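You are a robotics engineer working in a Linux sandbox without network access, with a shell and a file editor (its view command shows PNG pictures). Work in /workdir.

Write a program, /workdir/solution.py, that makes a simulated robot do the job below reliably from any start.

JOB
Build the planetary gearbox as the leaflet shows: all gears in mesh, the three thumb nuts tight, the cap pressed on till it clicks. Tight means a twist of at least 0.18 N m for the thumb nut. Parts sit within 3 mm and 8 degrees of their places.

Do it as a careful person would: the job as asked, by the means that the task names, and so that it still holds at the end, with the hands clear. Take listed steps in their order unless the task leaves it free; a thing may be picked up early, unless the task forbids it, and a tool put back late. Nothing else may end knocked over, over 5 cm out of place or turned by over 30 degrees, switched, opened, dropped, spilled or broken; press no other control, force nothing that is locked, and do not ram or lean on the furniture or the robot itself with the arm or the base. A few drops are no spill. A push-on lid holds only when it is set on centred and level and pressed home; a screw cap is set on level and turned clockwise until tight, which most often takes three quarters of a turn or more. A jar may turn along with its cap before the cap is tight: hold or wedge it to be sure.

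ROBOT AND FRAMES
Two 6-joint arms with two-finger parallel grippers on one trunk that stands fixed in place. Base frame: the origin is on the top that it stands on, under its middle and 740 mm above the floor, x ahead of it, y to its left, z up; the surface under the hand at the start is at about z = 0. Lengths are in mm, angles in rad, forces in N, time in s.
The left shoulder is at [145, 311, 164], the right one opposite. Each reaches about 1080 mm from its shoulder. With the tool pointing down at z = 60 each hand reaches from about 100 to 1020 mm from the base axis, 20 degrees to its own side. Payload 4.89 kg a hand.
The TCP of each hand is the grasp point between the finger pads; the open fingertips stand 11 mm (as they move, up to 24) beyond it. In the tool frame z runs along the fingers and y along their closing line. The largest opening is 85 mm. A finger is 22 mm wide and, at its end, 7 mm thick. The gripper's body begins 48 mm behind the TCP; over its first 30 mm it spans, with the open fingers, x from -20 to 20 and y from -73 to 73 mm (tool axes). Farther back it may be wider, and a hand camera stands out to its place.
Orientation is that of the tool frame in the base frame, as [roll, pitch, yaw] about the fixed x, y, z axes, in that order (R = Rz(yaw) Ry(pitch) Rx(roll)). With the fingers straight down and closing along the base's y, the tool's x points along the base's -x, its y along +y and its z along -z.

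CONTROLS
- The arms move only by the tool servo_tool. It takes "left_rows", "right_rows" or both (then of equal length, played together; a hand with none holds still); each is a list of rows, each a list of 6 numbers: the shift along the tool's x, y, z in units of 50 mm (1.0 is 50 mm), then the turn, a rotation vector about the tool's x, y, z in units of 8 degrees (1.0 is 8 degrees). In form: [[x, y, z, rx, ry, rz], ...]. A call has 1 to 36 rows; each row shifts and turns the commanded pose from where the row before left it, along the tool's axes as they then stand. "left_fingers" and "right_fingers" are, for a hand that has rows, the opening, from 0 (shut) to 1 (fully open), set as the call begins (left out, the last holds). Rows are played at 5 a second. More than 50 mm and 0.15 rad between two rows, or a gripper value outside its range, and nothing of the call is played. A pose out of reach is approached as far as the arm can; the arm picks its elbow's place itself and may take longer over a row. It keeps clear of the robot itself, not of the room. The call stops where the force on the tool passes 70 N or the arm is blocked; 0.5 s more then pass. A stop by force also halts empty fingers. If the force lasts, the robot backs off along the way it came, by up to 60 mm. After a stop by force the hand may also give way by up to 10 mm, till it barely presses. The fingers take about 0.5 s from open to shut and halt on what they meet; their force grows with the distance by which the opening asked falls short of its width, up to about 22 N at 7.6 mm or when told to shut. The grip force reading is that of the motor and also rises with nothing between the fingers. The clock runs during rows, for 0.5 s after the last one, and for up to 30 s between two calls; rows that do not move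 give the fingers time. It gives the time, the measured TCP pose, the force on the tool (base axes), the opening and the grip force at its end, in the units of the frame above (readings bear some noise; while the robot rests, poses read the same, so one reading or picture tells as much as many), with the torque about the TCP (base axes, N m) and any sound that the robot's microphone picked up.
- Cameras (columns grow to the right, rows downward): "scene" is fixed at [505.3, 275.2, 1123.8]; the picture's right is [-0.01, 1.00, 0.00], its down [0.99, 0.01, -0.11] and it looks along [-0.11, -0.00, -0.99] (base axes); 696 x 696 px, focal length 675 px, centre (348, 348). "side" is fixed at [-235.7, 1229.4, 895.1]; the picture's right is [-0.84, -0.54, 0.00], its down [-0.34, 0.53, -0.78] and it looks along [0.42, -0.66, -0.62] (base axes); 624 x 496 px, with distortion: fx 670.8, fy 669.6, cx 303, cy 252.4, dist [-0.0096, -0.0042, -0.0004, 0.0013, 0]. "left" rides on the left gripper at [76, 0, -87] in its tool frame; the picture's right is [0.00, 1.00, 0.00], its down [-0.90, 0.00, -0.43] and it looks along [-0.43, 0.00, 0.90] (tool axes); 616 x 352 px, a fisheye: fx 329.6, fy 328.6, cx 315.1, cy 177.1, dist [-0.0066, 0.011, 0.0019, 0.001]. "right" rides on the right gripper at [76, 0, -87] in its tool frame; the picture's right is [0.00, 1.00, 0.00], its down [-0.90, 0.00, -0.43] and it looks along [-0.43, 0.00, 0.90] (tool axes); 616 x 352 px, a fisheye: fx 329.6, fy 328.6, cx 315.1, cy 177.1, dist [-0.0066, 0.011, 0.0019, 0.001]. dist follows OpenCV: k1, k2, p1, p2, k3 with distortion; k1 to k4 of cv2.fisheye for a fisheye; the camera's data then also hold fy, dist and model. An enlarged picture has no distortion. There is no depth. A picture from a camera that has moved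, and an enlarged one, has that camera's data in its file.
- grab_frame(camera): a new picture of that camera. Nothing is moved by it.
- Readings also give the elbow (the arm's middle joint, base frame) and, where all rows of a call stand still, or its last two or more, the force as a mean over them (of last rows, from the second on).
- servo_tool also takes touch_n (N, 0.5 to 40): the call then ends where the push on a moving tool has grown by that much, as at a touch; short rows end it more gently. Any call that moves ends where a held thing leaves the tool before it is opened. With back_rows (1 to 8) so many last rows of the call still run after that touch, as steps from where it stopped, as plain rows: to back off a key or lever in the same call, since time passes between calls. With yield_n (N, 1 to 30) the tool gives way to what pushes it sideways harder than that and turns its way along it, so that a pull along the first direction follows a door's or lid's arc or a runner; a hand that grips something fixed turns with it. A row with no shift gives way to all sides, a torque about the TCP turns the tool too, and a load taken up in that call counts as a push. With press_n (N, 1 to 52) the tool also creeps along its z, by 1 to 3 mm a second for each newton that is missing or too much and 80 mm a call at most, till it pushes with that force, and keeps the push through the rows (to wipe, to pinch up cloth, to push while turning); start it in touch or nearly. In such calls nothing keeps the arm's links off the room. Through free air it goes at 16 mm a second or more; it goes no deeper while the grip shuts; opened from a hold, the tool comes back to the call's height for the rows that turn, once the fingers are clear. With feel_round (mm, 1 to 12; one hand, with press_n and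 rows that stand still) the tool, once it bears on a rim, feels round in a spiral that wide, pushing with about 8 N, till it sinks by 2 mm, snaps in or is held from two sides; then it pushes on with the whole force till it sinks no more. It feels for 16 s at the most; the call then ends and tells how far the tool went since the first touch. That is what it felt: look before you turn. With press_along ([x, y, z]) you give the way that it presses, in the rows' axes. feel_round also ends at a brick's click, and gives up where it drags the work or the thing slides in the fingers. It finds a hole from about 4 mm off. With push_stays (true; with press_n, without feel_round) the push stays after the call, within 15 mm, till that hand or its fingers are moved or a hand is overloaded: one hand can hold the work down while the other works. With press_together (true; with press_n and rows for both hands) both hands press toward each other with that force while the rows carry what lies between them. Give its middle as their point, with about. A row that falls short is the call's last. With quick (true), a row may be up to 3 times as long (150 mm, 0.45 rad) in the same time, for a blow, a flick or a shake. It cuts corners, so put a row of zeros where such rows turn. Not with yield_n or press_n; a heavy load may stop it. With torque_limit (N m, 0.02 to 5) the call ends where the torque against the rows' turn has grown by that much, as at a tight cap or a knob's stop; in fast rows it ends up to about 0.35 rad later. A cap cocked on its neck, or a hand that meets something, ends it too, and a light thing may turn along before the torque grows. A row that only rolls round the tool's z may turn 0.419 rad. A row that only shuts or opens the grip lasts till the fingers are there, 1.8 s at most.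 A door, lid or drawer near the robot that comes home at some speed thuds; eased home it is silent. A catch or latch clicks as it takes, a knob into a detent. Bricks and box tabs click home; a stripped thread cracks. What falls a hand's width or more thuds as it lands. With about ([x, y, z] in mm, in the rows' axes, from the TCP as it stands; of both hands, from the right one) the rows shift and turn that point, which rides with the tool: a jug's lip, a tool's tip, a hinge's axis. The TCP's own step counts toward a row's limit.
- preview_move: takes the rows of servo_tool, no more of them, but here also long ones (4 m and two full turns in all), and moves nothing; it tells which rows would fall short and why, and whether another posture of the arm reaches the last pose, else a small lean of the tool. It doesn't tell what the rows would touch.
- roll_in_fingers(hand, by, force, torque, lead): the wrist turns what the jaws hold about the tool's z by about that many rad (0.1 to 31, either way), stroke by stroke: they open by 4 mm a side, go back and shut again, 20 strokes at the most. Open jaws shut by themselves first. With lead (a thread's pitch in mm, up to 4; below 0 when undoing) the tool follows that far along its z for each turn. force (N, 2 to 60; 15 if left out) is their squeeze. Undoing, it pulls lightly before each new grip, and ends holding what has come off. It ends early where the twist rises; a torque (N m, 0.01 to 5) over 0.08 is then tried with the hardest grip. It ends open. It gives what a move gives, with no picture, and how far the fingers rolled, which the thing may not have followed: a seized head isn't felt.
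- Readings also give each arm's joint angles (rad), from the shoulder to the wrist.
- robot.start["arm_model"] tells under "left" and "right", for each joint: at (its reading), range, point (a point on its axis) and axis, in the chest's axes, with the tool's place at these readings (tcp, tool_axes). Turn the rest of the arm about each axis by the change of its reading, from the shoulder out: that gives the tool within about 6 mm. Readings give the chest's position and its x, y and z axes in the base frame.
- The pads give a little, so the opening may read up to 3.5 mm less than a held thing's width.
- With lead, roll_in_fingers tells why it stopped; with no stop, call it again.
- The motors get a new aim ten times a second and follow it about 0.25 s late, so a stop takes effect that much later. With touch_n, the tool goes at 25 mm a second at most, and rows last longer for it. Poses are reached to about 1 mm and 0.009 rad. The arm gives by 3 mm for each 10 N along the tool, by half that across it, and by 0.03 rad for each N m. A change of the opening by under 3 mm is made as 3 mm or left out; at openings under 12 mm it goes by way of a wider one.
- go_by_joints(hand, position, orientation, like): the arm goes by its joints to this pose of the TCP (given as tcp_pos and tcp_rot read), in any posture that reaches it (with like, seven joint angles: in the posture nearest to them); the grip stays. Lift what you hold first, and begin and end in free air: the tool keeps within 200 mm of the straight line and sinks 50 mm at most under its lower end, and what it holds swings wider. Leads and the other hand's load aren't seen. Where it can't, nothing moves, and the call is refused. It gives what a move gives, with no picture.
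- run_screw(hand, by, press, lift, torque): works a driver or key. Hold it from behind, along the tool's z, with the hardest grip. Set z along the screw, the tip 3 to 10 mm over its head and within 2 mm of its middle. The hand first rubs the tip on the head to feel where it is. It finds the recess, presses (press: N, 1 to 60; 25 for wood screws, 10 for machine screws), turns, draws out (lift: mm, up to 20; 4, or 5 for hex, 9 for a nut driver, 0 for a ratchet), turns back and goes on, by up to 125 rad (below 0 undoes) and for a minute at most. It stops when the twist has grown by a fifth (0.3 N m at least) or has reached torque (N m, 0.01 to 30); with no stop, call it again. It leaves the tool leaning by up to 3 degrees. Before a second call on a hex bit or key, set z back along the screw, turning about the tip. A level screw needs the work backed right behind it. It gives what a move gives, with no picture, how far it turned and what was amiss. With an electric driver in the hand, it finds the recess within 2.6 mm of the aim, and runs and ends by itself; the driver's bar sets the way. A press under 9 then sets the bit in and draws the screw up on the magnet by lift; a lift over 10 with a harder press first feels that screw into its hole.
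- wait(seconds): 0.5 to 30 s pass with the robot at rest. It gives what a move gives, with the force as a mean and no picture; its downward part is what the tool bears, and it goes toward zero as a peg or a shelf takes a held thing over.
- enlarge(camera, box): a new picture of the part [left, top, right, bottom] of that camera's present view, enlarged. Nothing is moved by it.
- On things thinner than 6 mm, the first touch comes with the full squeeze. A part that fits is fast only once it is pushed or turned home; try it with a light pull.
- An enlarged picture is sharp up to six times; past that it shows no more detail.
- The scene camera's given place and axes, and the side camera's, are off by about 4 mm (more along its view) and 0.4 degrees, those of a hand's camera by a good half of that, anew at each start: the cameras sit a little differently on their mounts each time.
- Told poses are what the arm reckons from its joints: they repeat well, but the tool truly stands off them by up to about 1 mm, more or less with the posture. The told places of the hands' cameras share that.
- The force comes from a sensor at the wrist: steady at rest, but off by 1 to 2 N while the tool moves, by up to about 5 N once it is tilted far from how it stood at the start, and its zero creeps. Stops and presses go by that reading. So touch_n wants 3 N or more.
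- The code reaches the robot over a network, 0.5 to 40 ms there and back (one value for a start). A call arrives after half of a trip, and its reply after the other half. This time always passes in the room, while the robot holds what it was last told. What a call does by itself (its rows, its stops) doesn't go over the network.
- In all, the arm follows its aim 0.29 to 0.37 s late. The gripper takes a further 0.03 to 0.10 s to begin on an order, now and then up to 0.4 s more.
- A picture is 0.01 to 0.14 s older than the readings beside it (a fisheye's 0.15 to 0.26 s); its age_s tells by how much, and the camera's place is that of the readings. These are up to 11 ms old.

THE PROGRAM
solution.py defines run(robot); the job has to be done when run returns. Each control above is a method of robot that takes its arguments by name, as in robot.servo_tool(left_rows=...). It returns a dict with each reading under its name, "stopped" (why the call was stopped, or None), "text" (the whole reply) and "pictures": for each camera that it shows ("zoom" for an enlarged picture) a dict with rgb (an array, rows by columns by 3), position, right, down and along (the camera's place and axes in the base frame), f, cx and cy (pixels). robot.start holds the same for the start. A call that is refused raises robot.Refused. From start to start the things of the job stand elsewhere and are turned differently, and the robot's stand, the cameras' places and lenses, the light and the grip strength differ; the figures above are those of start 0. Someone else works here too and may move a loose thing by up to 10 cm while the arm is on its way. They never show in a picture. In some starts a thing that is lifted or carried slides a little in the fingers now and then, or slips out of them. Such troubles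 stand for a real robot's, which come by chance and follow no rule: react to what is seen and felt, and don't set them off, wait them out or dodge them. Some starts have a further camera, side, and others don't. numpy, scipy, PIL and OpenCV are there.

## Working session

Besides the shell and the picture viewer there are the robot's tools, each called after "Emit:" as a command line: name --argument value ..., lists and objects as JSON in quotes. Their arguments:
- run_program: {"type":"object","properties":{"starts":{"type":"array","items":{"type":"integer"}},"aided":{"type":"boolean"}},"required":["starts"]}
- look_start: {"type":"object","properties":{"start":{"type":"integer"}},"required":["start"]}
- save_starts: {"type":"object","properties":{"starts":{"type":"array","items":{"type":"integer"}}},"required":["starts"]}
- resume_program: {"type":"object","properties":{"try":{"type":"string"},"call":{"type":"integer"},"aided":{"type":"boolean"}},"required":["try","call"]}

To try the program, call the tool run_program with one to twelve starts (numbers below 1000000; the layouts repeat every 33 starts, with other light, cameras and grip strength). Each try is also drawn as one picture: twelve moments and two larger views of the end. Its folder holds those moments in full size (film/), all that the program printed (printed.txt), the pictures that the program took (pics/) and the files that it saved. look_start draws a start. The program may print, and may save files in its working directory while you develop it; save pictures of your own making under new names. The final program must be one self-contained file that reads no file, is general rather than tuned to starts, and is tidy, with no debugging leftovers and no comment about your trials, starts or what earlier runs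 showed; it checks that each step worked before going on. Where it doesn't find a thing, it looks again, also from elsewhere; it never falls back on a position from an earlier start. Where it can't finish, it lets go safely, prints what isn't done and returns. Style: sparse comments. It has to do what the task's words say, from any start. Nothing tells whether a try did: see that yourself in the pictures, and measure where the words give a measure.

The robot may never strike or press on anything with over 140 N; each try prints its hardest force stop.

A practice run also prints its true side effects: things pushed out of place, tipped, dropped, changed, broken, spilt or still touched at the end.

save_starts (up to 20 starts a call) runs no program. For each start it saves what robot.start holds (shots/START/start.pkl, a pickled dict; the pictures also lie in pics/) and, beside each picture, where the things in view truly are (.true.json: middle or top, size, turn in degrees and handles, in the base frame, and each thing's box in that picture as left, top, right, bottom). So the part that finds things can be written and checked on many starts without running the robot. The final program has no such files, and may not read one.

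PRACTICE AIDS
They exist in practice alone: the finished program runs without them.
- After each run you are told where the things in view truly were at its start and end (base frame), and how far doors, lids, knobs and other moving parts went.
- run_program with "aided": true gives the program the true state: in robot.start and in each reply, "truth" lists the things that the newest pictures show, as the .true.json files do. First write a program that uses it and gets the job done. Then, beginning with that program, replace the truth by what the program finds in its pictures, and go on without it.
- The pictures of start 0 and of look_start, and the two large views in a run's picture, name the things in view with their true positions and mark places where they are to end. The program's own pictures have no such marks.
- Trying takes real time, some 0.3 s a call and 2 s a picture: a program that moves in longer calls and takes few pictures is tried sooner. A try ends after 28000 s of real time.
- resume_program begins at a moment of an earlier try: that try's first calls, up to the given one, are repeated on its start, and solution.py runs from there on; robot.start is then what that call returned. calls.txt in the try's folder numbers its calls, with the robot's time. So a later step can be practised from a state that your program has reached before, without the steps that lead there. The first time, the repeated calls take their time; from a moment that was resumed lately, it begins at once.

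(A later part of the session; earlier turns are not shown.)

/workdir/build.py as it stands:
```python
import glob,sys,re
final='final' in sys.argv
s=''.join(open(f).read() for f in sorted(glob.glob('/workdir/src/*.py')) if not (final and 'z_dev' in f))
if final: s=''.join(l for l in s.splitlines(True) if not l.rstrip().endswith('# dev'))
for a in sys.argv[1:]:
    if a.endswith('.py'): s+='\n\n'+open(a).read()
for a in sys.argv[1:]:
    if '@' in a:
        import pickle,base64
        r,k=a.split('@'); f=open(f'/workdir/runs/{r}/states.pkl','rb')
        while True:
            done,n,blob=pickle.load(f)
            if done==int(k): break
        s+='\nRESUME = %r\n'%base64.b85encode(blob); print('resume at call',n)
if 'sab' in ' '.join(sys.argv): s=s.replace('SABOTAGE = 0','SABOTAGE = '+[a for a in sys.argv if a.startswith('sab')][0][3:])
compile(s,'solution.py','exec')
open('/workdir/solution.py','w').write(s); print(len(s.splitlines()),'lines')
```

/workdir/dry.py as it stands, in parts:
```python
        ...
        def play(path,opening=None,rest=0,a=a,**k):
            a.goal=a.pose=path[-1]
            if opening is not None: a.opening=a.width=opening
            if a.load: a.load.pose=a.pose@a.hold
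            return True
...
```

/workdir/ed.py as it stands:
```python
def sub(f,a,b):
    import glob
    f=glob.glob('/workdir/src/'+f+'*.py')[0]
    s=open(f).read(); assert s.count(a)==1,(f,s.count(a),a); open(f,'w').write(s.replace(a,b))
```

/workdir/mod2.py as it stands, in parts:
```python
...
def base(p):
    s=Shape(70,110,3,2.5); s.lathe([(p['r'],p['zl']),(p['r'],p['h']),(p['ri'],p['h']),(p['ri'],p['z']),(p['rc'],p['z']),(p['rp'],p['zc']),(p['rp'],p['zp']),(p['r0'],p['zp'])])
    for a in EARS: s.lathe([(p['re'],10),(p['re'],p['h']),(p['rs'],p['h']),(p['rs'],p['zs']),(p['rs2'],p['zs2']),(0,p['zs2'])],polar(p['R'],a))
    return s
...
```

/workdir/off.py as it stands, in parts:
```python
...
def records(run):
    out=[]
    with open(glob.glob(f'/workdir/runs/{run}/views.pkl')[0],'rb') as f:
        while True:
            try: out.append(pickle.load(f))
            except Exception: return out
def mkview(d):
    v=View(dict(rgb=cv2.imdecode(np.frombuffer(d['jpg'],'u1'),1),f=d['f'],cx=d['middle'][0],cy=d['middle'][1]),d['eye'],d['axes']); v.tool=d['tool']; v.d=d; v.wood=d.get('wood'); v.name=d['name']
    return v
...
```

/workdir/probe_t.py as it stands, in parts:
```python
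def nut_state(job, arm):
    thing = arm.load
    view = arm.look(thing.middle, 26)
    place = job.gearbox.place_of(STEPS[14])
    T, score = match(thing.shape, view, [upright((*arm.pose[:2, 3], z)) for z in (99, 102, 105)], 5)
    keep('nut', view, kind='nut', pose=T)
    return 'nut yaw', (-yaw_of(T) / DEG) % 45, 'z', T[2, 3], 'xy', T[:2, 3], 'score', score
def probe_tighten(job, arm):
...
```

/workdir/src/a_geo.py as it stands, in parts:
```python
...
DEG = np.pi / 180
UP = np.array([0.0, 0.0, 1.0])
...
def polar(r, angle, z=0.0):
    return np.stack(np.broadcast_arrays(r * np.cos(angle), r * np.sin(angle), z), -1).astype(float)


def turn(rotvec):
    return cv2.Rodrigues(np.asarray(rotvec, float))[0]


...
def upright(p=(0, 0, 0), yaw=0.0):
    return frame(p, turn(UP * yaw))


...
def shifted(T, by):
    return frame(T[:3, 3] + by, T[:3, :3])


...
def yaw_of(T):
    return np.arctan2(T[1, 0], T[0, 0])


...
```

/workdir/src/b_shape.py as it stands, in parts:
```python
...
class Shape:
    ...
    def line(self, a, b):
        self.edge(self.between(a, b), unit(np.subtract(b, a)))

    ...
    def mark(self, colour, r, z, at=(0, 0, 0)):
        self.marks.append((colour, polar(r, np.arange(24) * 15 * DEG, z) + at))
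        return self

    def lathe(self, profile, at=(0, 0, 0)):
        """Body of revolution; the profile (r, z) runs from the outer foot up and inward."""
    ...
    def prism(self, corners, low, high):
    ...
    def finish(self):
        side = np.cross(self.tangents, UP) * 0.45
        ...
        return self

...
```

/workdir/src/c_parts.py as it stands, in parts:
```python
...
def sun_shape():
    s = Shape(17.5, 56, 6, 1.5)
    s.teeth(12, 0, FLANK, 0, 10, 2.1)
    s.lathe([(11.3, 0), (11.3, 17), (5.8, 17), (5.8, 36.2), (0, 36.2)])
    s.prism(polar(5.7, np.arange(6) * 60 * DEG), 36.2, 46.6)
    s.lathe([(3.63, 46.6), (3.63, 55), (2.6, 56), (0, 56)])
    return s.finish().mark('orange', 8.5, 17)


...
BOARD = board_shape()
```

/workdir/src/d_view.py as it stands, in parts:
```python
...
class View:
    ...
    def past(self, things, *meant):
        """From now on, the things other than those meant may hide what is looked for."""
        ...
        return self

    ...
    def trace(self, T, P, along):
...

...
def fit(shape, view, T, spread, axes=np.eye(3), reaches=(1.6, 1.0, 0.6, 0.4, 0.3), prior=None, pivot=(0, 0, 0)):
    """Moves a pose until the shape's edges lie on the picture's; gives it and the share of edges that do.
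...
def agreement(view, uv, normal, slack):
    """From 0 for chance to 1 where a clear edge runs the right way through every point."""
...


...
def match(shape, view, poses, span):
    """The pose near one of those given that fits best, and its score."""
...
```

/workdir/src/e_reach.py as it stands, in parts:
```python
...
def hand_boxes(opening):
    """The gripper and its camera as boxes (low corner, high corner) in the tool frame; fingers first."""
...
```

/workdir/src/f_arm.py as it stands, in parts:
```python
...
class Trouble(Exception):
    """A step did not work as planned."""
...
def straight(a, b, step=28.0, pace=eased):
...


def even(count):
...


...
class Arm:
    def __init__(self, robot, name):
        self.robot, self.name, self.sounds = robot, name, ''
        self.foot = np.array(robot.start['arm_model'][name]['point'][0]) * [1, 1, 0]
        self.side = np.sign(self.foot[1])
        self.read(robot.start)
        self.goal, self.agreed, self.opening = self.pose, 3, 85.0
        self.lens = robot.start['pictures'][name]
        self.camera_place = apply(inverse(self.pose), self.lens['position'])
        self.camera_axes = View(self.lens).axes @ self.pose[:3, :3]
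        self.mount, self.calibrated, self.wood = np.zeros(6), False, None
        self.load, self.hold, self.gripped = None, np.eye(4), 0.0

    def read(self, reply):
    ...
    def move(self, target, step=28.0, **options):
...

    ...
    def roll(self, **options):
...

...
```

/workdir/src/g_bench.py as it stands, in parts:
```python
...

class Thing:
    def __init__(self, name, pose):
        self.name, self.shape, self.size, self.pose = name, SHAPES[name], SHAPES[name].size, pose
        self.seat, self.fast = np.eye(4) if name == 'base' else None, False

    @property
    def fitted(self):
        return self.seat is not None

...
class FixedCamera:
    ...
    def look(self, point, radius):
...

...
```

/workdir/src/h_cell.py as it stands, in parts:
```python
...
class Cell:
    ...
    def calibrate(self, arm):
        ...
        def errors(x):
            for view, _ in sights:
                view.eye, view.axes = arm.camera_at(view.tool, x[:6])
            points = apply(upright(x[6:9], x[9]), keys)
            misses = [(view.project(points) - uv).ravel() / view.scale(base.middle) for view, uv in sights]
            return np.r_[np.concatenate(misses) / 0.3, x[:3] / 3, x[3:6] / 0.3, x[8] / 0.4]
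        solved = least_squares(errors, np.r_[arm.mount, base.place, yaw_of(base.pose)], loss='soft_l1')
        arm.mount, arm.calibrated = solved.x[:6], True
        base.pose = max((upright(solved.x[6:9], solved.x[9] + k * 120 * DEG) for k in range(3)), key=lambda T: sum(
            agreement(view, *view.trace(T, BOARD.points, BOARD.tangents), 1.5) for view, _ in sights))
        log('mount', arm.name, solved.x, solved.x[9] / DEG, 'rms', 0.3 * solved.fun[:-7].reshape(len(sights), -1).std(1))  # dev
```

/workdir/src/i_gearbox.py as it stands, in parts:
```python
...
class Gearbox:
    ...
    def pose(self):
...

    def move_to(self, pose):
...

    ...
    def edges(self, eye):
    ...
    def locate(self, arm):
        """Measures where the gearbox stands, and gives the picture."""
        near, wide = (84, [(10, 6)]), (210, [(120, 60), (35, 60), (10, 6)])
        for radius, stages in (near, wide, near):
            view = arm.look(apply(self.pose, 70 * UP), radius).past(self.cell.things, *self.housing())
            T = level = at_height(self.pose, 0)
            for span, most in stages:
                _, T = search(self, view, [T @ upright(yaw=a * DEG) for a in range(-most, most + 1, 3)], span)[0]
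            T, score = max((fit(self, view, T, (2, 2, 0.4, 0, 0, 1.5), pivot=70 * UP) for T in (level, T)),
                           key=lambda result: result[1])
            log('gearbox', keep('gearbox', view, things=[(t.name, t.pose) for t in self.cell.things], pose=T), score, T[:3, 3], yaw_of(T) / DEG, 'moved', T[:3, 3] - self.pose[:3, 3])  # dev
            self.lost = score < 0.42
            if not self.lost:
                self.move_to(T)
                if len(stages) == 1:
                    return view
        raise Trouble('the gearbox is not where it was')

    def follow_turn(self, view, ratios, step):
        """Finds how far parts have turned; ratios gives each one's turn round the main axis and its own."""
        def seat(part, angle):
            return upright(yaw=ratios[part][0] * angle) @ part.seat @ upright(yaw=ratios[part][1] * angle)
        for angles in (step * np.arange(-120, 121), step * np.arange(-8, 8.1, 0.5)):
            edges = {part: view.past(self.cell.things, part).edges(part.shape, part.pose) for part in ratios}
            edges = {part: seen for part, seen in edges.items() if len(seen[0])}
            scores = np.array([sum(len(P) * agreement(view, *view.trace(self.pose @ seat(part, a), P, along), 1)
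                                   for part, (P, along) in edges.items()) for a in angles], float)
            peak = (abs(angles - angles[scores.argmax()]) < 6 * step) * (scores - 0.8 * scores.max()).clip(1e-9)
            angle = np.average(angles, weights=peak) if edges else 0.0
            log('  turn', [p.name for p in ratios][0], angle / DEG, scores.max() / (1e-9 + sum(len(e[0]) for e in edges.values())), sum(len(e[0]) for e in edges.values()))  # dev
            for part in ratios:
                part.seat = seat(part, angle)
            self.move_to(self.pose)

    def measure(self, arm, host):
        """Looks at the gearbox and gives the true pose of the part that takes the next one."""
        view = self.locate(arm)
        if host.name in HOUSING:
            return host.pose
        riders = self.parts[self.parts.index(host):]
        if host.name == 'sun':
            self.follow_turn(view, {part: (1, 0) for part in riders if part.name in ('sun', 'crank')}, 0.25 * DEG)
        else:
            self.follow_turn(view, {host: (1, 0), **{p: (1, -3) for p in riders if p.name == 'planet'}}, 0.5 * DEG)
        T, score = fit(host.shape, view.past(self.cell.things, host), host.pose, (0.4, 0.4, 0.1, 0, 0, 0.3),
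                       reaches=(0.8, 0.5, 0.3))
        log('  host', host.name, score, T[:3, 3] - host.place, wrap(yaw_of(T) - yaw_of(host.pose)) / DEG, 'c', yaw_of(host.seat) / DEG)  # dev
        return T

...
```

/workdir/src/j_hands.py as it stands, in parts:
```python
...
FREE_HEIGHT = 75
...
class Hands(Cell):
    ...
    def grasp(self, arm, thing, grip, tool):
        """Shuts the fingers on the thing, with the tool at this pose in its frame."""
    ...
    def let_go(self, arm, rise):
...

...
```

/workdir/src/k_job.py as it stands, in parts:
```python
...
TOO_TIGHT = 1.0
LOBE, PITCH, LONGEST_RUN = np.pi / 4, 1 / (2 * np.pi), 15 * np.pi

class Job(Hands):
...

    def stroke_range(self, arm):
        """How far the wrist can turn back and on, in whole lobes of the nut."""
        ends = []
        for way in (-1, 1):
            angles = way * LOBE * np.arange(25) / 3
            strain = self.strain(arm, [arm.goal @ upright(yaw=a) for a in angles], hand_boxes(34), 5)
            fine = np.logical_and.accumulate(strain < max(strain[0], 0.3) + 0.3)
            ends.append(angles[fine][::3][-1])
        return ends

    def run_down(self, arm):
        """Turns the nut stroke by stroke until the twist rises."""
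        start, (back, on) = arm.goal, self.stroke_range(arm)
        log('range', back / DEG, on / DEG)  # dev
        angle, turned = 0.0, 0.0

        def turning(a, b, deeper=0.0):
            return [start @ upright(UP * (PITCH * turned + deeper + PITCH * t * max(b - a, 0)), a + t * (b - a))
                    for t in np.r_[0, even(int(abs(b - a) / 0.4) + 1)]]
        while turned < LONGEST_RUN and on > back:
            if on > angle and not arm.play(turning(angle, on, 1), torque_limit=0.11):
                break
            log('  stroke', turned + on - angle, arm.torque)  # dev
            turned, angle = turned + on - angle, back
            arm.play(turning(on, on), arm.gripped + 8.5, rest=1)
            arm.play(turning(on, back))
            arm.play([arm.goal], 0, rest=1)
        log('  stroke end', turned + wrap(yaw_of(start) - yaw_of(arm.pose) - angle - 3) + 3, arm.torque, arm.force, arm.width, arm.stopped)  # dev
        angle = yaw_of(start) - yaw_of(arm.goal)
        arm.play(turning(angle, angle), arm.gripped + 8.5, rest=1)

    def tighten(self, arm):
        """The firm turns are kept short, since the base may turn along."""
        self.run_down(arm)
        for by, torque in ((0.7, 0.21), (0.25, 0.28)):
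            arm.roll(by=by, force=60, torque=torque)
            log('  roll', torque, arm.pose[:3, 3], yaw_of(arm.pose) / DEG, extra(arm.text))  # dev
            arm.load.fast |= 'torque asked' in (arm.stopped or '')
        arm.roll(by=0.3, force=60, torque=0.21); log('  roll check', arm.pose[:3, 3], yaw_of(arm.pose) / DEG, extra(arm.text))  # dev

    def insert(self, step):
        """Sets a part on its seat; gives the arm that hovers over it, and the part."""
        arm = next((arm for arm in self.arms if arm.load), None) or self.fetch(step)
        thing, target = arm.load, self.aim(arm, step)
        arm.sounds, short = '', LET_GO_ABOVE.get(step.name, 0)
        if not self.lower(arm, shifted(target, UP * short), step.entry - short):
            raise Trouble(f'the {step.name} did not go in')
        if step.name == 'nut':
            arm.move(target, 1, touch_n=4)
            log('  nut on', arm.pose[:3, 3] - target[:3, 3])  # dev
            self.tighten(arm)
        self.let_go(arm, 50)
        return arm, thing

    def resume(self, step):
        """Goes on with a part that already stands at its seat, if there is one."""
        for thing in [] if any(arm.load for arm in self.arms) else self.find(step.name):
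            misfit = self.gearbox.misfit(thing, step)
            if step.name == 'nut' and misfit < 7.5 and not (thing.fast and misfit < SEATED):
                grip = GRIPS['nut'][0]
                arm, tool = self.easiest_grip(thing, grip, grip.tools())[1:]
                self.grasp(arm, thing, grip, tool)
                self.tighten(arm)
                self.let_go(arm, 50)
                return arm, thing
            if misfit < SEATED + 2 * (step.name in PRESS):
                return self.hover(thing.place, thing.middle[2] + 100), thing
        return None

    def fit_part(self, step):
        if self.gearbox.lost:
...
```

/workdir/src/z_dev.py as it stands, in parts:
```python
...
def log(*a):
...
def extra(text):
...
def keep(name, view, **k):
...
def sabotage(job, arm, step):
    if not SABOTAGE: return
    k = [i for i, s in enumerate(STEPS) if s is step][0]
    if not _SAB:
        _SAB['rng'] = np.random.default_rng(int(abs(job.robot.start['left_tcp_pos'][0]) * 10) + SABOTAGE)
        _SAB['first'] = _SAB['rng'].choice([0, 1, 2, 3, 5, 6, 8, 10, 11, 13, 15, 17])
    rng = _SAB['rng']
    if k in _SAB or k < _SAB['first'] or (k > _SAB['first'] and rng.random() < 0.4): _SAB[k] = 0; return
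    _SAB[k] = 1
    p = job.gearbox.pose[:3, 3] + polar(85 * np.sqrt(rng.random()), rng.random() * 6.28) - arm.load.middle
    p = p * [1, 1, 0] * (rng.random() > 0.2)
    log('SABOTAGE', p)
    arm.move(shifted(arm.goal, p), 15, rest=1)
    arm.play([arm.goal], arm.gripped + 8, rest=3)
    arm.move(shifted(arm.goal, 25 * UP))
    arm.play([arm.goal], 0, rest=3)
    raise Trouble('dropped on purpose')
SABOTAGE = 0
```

```bash
cd /workdir && cat > t.py <<'E'
from ed import sub
import re
s=open('src/k_job.py').read()
a=s.index('    def stroke_range'); b=s.index('    def insert(self')
s=s[:a]+'''    def stroke_range(self, arm):
        """How far the wrist can turn back and on."""
        ends = []
        for way in (-1, 1):
            angles = way * np.radians(np.arange(0, 360, 10))
            strain = self.strain(arm, [arm.goal @ upright(yaw=a) for a in angles], hand_boxes(34), 5)
            ends.append(angles[np.logical_and.accumulate(strain < max(strain[0], 0.2) + 0.2)][-1])
        return ends

    def run_down(self, arm):
        """Turns the nut stroke by stroke until the twist rises. The light grip slips before the base would turn."""
        start, (back, on) = arm.goal, self.stroke_range(arm)
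        log('range', back / DEG, on / DEG)  # dev
        angle, turned, seated = 0.0, 0.0, False

        def turning(a, b, deeper=0.0):
            shares = np.r_[0, even(int(abs(b - a) / 0.4) + 1)]
            return [arm.goal] + [start @ upright(UP * (deeper + PITCH * (turned + t * max(b - a, 0))), a + t * (b - a))
                                 for t in shares]
        while not seated and turned < LONGEST_RUN and on > back:
            seated = not arm.play(turning(angle, on, 0.6), arm.gripped - 3, torque_limit=0.075)
            stroke = (yaw_of(start) - yaw_of(arm.goal) - angle + 0.3) % (2 * np.pi) - 0.3
            log('  stroke end' if seated else '  stroke', turned + stroke, arm.torque, arm.force, arm.width)  # dev
            end, turned, angle = angle + stroke, turned + stroke, max(back, (back + on - 1) / 2) if seated else back
            arm.play(turning(end, angle), arm.gripped + 8.5)

    def tighten(self, arm):
        """Screws the nut home and lets go of it. The firm turns are kept short, since the base may turn along."""
        try:
            self.run_down(arm)
            log('  seat', *nut_state(self, arm))  # dev
            for by, torque in ((0.7, 0.21), (0.25, 0.28)):
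                arm.roll(by=by, force=60, torque=torque)
                log('  roll', torque, arm.pose[:3, 3], yaw_of(arm.pose) / DEG, extra(arm.text), *nut_state(self, arm))  # dev
                arm.load.fast |= 'torque asked' in (arm.stopped or '')
        finally:
            self.let_go(arm, 50)

'''+s[b:]
open('src/k_job.py','w').write(s)
sub('k_', """            self.tighten(arm)
        self.let_go(arm, 50)
        return arm, thing

    def resume""", """            self.tighten(arm)
        else:
            self.let_go(arm, 50)
        return arm, thing

    def resume""")
sub('k_', """                self.tighten(arm)
                self.let_go(arm, 50)
""", """                self.tighten(arm)
""")
sub('k_', "LOBE, PITCH, LONGEST_RUN = np.pi / 4, 1 / (2 * np.pi), 15 * np.pi", "PITCH, LONGEST_RUN = 1 / (2 * np.pi), 13 * np.pi")
sub('c_', """    s.prism(polar(5.7, np.arange(6) * 60 * DEG), 36.2, 46.6)
    s.lathe([(3.63, 46.6), (3.63, 55), (2.6, 56), (0, 56)])
    return s.finish().mark('orange', 8.5, 17)
""", """    hexagon = polar(5.6, np.arange(6) * 60 * DEG)
    s.prism(hexagon, 36.2, 47.2)
    s.lathe([(3.63, 47.2), (3.63, 55), (2.6, 56), (0, 56)])
    s.finish()
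    for corner in hexagon:
        s.line(corner + 37 * UP, corner + 47 * UP)
    return s.mark('orange', 8.5, 17)
""")
sub('i_', """    def measure(self, arm, host):""", """    def follow_hexagon(self, view, sun):
        \"\"\"Finds how the hexagon on the sun's shaft is turned.\"\"\"
        view, angles = view.past(self.cell.things, sun), np.arange(-30, 30, 2) * DEG
        centred, _ = fit(sun.shape, view, sun.pose, (0.4, 0.4, 0.4, 0, 0, 0), reaches=(0.8, 0.5, 0.3))
        poses = [centred @ upright(yaw=angle) for angle in angles]
        scores = np.array([agreement(view, *view.trace(T, *view.edges(sun.shape, T)), 1) for T in poses])
        weights = (scores - np.median(scores)).clip(0) ** 2
        log('  hexagon', np.angle(weights @ np.exp(6j * angles)) / 6 / DEG, np.ptp(scores))  # dev
        sun.seat = sun.seat @ upright(yaw=np.angle(weights @ np.exp(6j * angles)) / 6)
        self.move_to(self.pose)

    def measure(self, arm, host):""")
sub('i_', """        if host.name == 'sun':
            self.follow_turn(view, {part: (1, 0) for part in riders if part.name in ('sun', 'crank')}, 0.25 * DEG)
        else:
            self.follow_turn(view, {host: (1, 0), **{p: (1, -3) for p in riders if p.name == 'planet'}}, 0.5 * DEG)
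""", """        if host.name != 'sun':
            self.follow_carrier(view, {host: 0, **{part: -3 for part in riders if part.name == 'planet'}})
        elif riders[-1].name != 'crank':
            self.follow_hexagon(view, host)
""")
sub('i_', """    def follow_turn(self, view, ratios, step):
        \"\"\"Finds how far parts have turned; ratios gives each one's turn round the main axis and its own.\"\"\"
        def seat(part, angle):
            return upright(yaw=ratios[part][0] * angle) @ part.seat @ upright(yaw=ratios[part][1] * angle)
""", """    def follow_carrier(self, view, ratios, step=0.5 * DEG):
        \"\"\"Finds how far a carrier has turned; ratios tells how fast it and its planets spin on top of that.\"\"\"
        def seat(part, angle):
            return upright(yaw=angle) @ part.seat @ upright(yaw=ratios[part] * angle)
""")
sub('i_', """            if not self.lost:
                self.move_to(T)
                if len(stages) == 1:
                    return view
""", """            if not self.lost and len(stages) == 1:
                self.move_to(T)
                return view
            if not self.lost:
                self.move_to(square_with_board(T, [view]))
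""")
sub('h_', """        base.pose = max((upright(solved.x[6:9], solved.x[9] + k * 120 * DEG) for k in range(3)), key=lambda T: sum(
            agreement(view, *view.trace(T, BOARD.points, BOARD.tangents), 1.5) for view, _ in sights))
""", """        base.pose = square_with_board(upright(solved.x[6:9], solved.x[9]), [view for view, _ in sights])
""")
sub('g_', """class Thing:""", """def square_with_board(pose, views):
    \"\"\"The base looks the same after a third of a turn, but the square board under it does not.\"\"\"
    return max((pose @ upright(yaw=k * 120 * DEG) for k in range(3)), key=lambda T: sum(
        agreement(view, *view.trace(T, BOARD.points, BOARD.tangents), 1.5) for view in views))


class Thing:""")
sub('j_', """        self.grasp(arm, thing, grip, tool)
        free, high = shifted(arm.goal, UP * 14), shifted(arm.goal, UP * FREE_HEIGHT)
        if not arm.play(straight(arm.goal, free, 5, even) + straight(free, high, 16), rest=2):
            raise Trouble(f'the {thing.name} could not be lifted: {arm.stopped}')
""", """        self.grasp(arm, thing, grip, tool)
        low, free, high = (shifted(arm.goal, UP * by) for by in (0, 14, FREE_HEIGHT))
        if not arm.play(straight(low, free, 5, even) + straight(free, high, 16), rest=2):
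            raise Trouble(f'the {thing.name} could not be lifted: {arm.stopped}')
        if arm.unloaded - arm.force[2] > 4:
            arm.move(low, 4)
            self.let_go(arm, FREE_HEIGHT)
            raise Trouble(f'the {thing.name} is stuck on something')
""")
sub('j_', """        arm.play([arm.goal], 0, rest=3)
        if not -3.8""", """        arm.unloaded = arm.force[2]
        arm.play([arm.goal], 0, rest=3)
        if not -3.8""")
sub('f_', "self.load, self.hold, self.gripped = None, np.eye(4), 0.0", "self.load, self.hold, self.gripped, self.unloaded = None, np.eye(4), 0.0, 0.0")
open('src/z_dev.py','a').write('''def nut_state(job, arm):
    thing = arm.load
    view = arm.look(np.r_[arm.pose[:2, 3], 108], 26)
    T, score = match(thing.shape, view, [upright((*arm.pose[:2, 3], z)) for z in (99, 102, 105)], 5)
    keep('nut', view, kind='nut', pose=T)
    return 'nutyaw', (-yaw_of(T) / DEG) % 45, 'z', T[2, 3] - job.gearbox.pose[2, 3], 'score', score, 'hand', -yaw_of(arm.pose) / DEG
''')
E
PYTHONPATH=. python3 t.py && python3 build.py && python3 lint.py | head; cat > t.py <<'E'
from off import *
import re
for f in sorted(glob.glob('runs/01[89]*/log.txt')):
    run=f.split('/')[1]; s=open(f).read()
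    ms=[m for m in re.finditer(r'gearbox (\d+) (\S+) \[.*?\] (\S+) moved \[(.*?)\]',s) if float(m[2])>0.42 and np.linalg.norm([float(x) for x in m[4].split()])>12]
    if not ms: continue
    R={d['n']:d for d in records(run)}
    for m in ms:
        d=R[int(m[1])]; v=mkview(d); b=[p for n,p in d['things'] if n=='base'][0]
        print(run,m[1],'was',round(yaw_of(b)/DEG),[(round(yaw_of(T)/DEG),round(agreement(v,*v.trace(T,BOARD.points,BOARD.tangents),1.5),2)) for T in [d['pose']@upright(yaw=k*120*DEG) for k in range(3)]])
E
python3 t.py
```

```text
1963 lines
unused local meant in past
unused local point in resting_poses
unused local name in named
unused local fitted in named
unused local points in errors
unused local names in last
unused local centred in follow_hexagon
unused local place in seats
unused local slant in tools
unused local raised in tools
018_start13 190 was -93 [(-107, 0.12), (13, 0.03), (133, 0.13)]
018_start17 177 was -91 [(-113, 0.04), (7, 0.05), (127, 0.07)]
018_start24 197 was 158 [(131, 0.25), (-109, -0.02), (11, 0.04)]
019_start14 184 was 152 [(135, 0.29), (-105, 0.05), (15, 0.04)]
019_start19 180 was 27 [(90, -0.07), (-150, -0.04), (-30, 0.34)]
019_start23 200 was -92 [(-109, 0.09), (11, 0.04), (131, 0.07)]
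019_start23 242 was -117 [(-150, 0.1), (-30, 0.14), (90, 0.07)]
019_start41 189 was -85 [(-102, 0.25), (18, 0.09), (138, 0.12)]
```

```bash
cd /workdir && wc -l src/*.py
```

```text
   91 src/a_geo.py
  124 src/b_shape.py
  122 src/c_parts.py
  205 src/d_view.py
   89 src/e_reach.py
  191 src/f_arm.py
  183 src/g_bench.py
  256 src/h_cell.py
  128 src/i_gearbox.py
  205 src/j_hands.py
  297 src/k_job.py
   72 src/z_dev.py
 1963 total
```

```bash
cd /workdir && cat src/i_gearbox.py
```

```text
# ---------------------------------------------------------------- the gearbox as built so far

HOUSING = ('base', 'bearing', 'ring', 'lid')
SEATED = 2.5


class Gearbox:
    """The fitted parts. Its housing is matched to pictures as one shape."""
    radius, height, marks = 70, 109, []

    def __init__(self, cell):
        self.cell, self.parts, self.lost = cell, cell.named('base')[:1], False

    @property
    def pose(self):
        return self.parts[0].pose

    def move_to(self, pose):
        for part in self.parts:
            part.pose = pose @ part.seat

    def place_of(self, step):
        return apply(self.last(step.host).pose, step.at)

    def misfit(self, part, step):
        """How far the part is from being seated; the carriers turn freely, so sideways counts less."""
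        place = self.place_of(step)
        above = (part.cloud - part.shape.cloud)[:, 2].mean() - place[2]
        return max(above, flat_gap(part.place, place) / 3, tilt_of(part.pose) * SEATED / (8 * DEG))

    def add(self, part, step):
        place = part.place if step.name == 'planet' else self.place_of(step)
        part.pose = upright((*place[:2], self.place_of(step)[2]), yaw_of(part.pose))
        part.seat = inverse(self.pose) @ part.pose
        self.parts.append(part)

    def last(self, *names):
        return [part for part in self.parts if part.name in names][-1]

    def housing(self):
        return [part for part in self.parts if part.name in HOUSING]

    def edges(self, eye):
        points, tangents = [], []
        for part in self.housing():
            P, along = part.shape.edges(apply(inverse(part.seat), eye))
            for other in self.housing():
                if other is not part:
                    seen = ~other.hides(apply(part.pose, P), apply(self.pose, eye))
                    P, along = P[seen], along[seen]
            points.append(apply(part.seat, P))
            tangents.append(along @ part.seat[:3, :3].T)
        return np.vstack(points), np.vstack(tangents)

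    def locate(self, arm):
        """Measures where the gearbox stands, and gives the picture."""
        near, wide = (84, [(10, 6)]), (210, [(120, 60), (35, 60), (10, 6)])
        for radius, stages in (near, wide, near):
            view = arm.look(apply(self.pose, 70 * UP), radius).past(self.cell.things, *self.housing())
            T = level = at_height(self.pose, 0)
            for span, most in stages:
                _, T = search(self, view, [T @ upright(yaw=a * DEG) for a in range(-most, most + 1, 3)], span)[0]
            T, score = max((fit(self, view, T, (2, 2, 0.4, 0, 0, 1.5), pivot=70 * UP) for T in (level, T)),
                           key=lambda result: result[1])
            log('gearbox', keep('gearbox', view, things=[(t.name, t.pose) for t in self.cell.things], pose=T), score, T[:3, 3], yaw_of(T) / DEG, 'moved', T[:3, 3] - self.pose[:3, 3])  # dev
            self.lost = score < 0.42
            if not self.lost and len(stages) == 1:
                self.move_to(T)
                return view
            if not self.lost:
                self.move_to(square_with_board(T, [view]))
        raise Trouble('the gearbox is not where it was')

    def follow_carrier(self, view, ratios, step=0.5 * DEG):
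        """Finds how far a carrier has turned; ratios tells how fast it and its planets spin on top of that."""
        def seat(part, angle):
            return upright(yaw=angle) @ part.seat @ upright(yaw=ratios[part] * angle)
        for angles in (step * np.arange(-120, 121), step * np.arange(-8, 8.1, 0.5)):
            edges = {part: view.past(self.cell.things, part).edges(part.shape, part.pose) for part in ratios}
            edges = {part: seen for part, seen in edges.items() if len(seen[0])}
            scores = np.array([sum(len(P) * agreement(view, *view.trace(self.pose @ seat(part, a), P, along), 1)
                                   for part, (P, along) in edges.items()) for a in angles], float)
            peak = (abs(angles - angles[scores.argmax()]) < 6 * step) * (scores - 0.8 * scores.max()).clip(1e-9)
            angle = np.average(angles, weights=peak) if edges else 0.0
            log('  turn', [p.name for p in ratios][0], angle / DEG, scores.max() / (1e-9 + sum(len(e[0]) for e in edges.values())), sum(len(e[0]) for e in edges.values()))  # dev
            for part in ratios:
                part.seat = seat(part, angle)
            self.move_to(self.pose)

    def follow_hexagon(self, view, sun):
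        """Finds how the hexagon on the sun's shaft is turned."""
        view, angles = view.past(self.cell.things, sun), np.arange(-30, 30, 2) * DEG
        centred, _ = fit(sun.shape, view, sun.pose, (0.4, 0.4, 0.4, 0, 0, 0), reaches=(0.8, 0.5, 0.3))
        poses = [centred @ upright(yaw=angle) for angle in angles]
        scores = np.array([agreement(view, *view.trace(T, *view.edges(sun.shape, T)), 1) for T in poses])
        weights = (scores - np.median(scores)).clip(0) ** 2
        log('  hexagon', np.angle(weights @ np.exp(6j * angles)) / 6 / DEG, np.ptp(scores))  # dev
        sun.seat = sun.seat @ upright(yaw=np.angle(weights @ np.exp(6j * angles)) / 6)
        self.move_to(self.pose)

    def measure(self, arm, host):
        """Looks at the gearbox and gives the true pose of the part that takes the next one."""
        view = self.locate(arm)
        if host.name in HOUSING:
            return host.pose
        riders = self.parts[self.parts.index(host):]
        if host.name != 'sun':
            self.follow_carrier(view, {host: 0, **{part: -3 for part in riders if part.name == 'planet'}})
        elif riders[-1].name != 'crank':
            self.follow_hexagon(view, host)
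        T, score = fit(host.shape, view.past(self.cell.things, host), host.pose, (0.4, 0.4, 0.1, 0, 0, 0.3),
                       reaches=(0.8, 0.5, 0.3))
        log('  host', host.name, score, T[:3, 3] - host.place, wrap(yaw_of(T) - yaw_of(host.pose)) / DEG, 'c', yaw_of(host.seat) / DEG)  # dev
        return T

    def seats(self, step, host_pose=None):
        """The poses in which the part fits, and for each how far it is from the one that the leaflet shows."""
        host = self.last(step.host)
        turned = yaw_of(host.seat)
        yaw, period = {'planet': (15 * DEG - 2 * turned, 30), 'middle carrier': (4 * turned, 30),
                       'sun': (4 * turned, 30), 'crank': (turned, 60), 'output carrier': (0, 120),
                       'ring': (0, 120), 'lid': (0, 120)}.get(step.name, (0, 15))
        yaws, fold = yaw + np.radians(np.arange(0, 360, period)), SHAPES[step.name].fold
        unlike = abs(wrap(yaws, 2 * np.pi / fold)).clip(0, 0.5) if 0 < fold <= 6 else 0 * yaws
        place = apply(host.pose if host_pose is None else host_pose, step.at)
        return np.array([upright(place, yaw_of(self.pose) + a) for a in yaws]), unlike - unlike.min()
```

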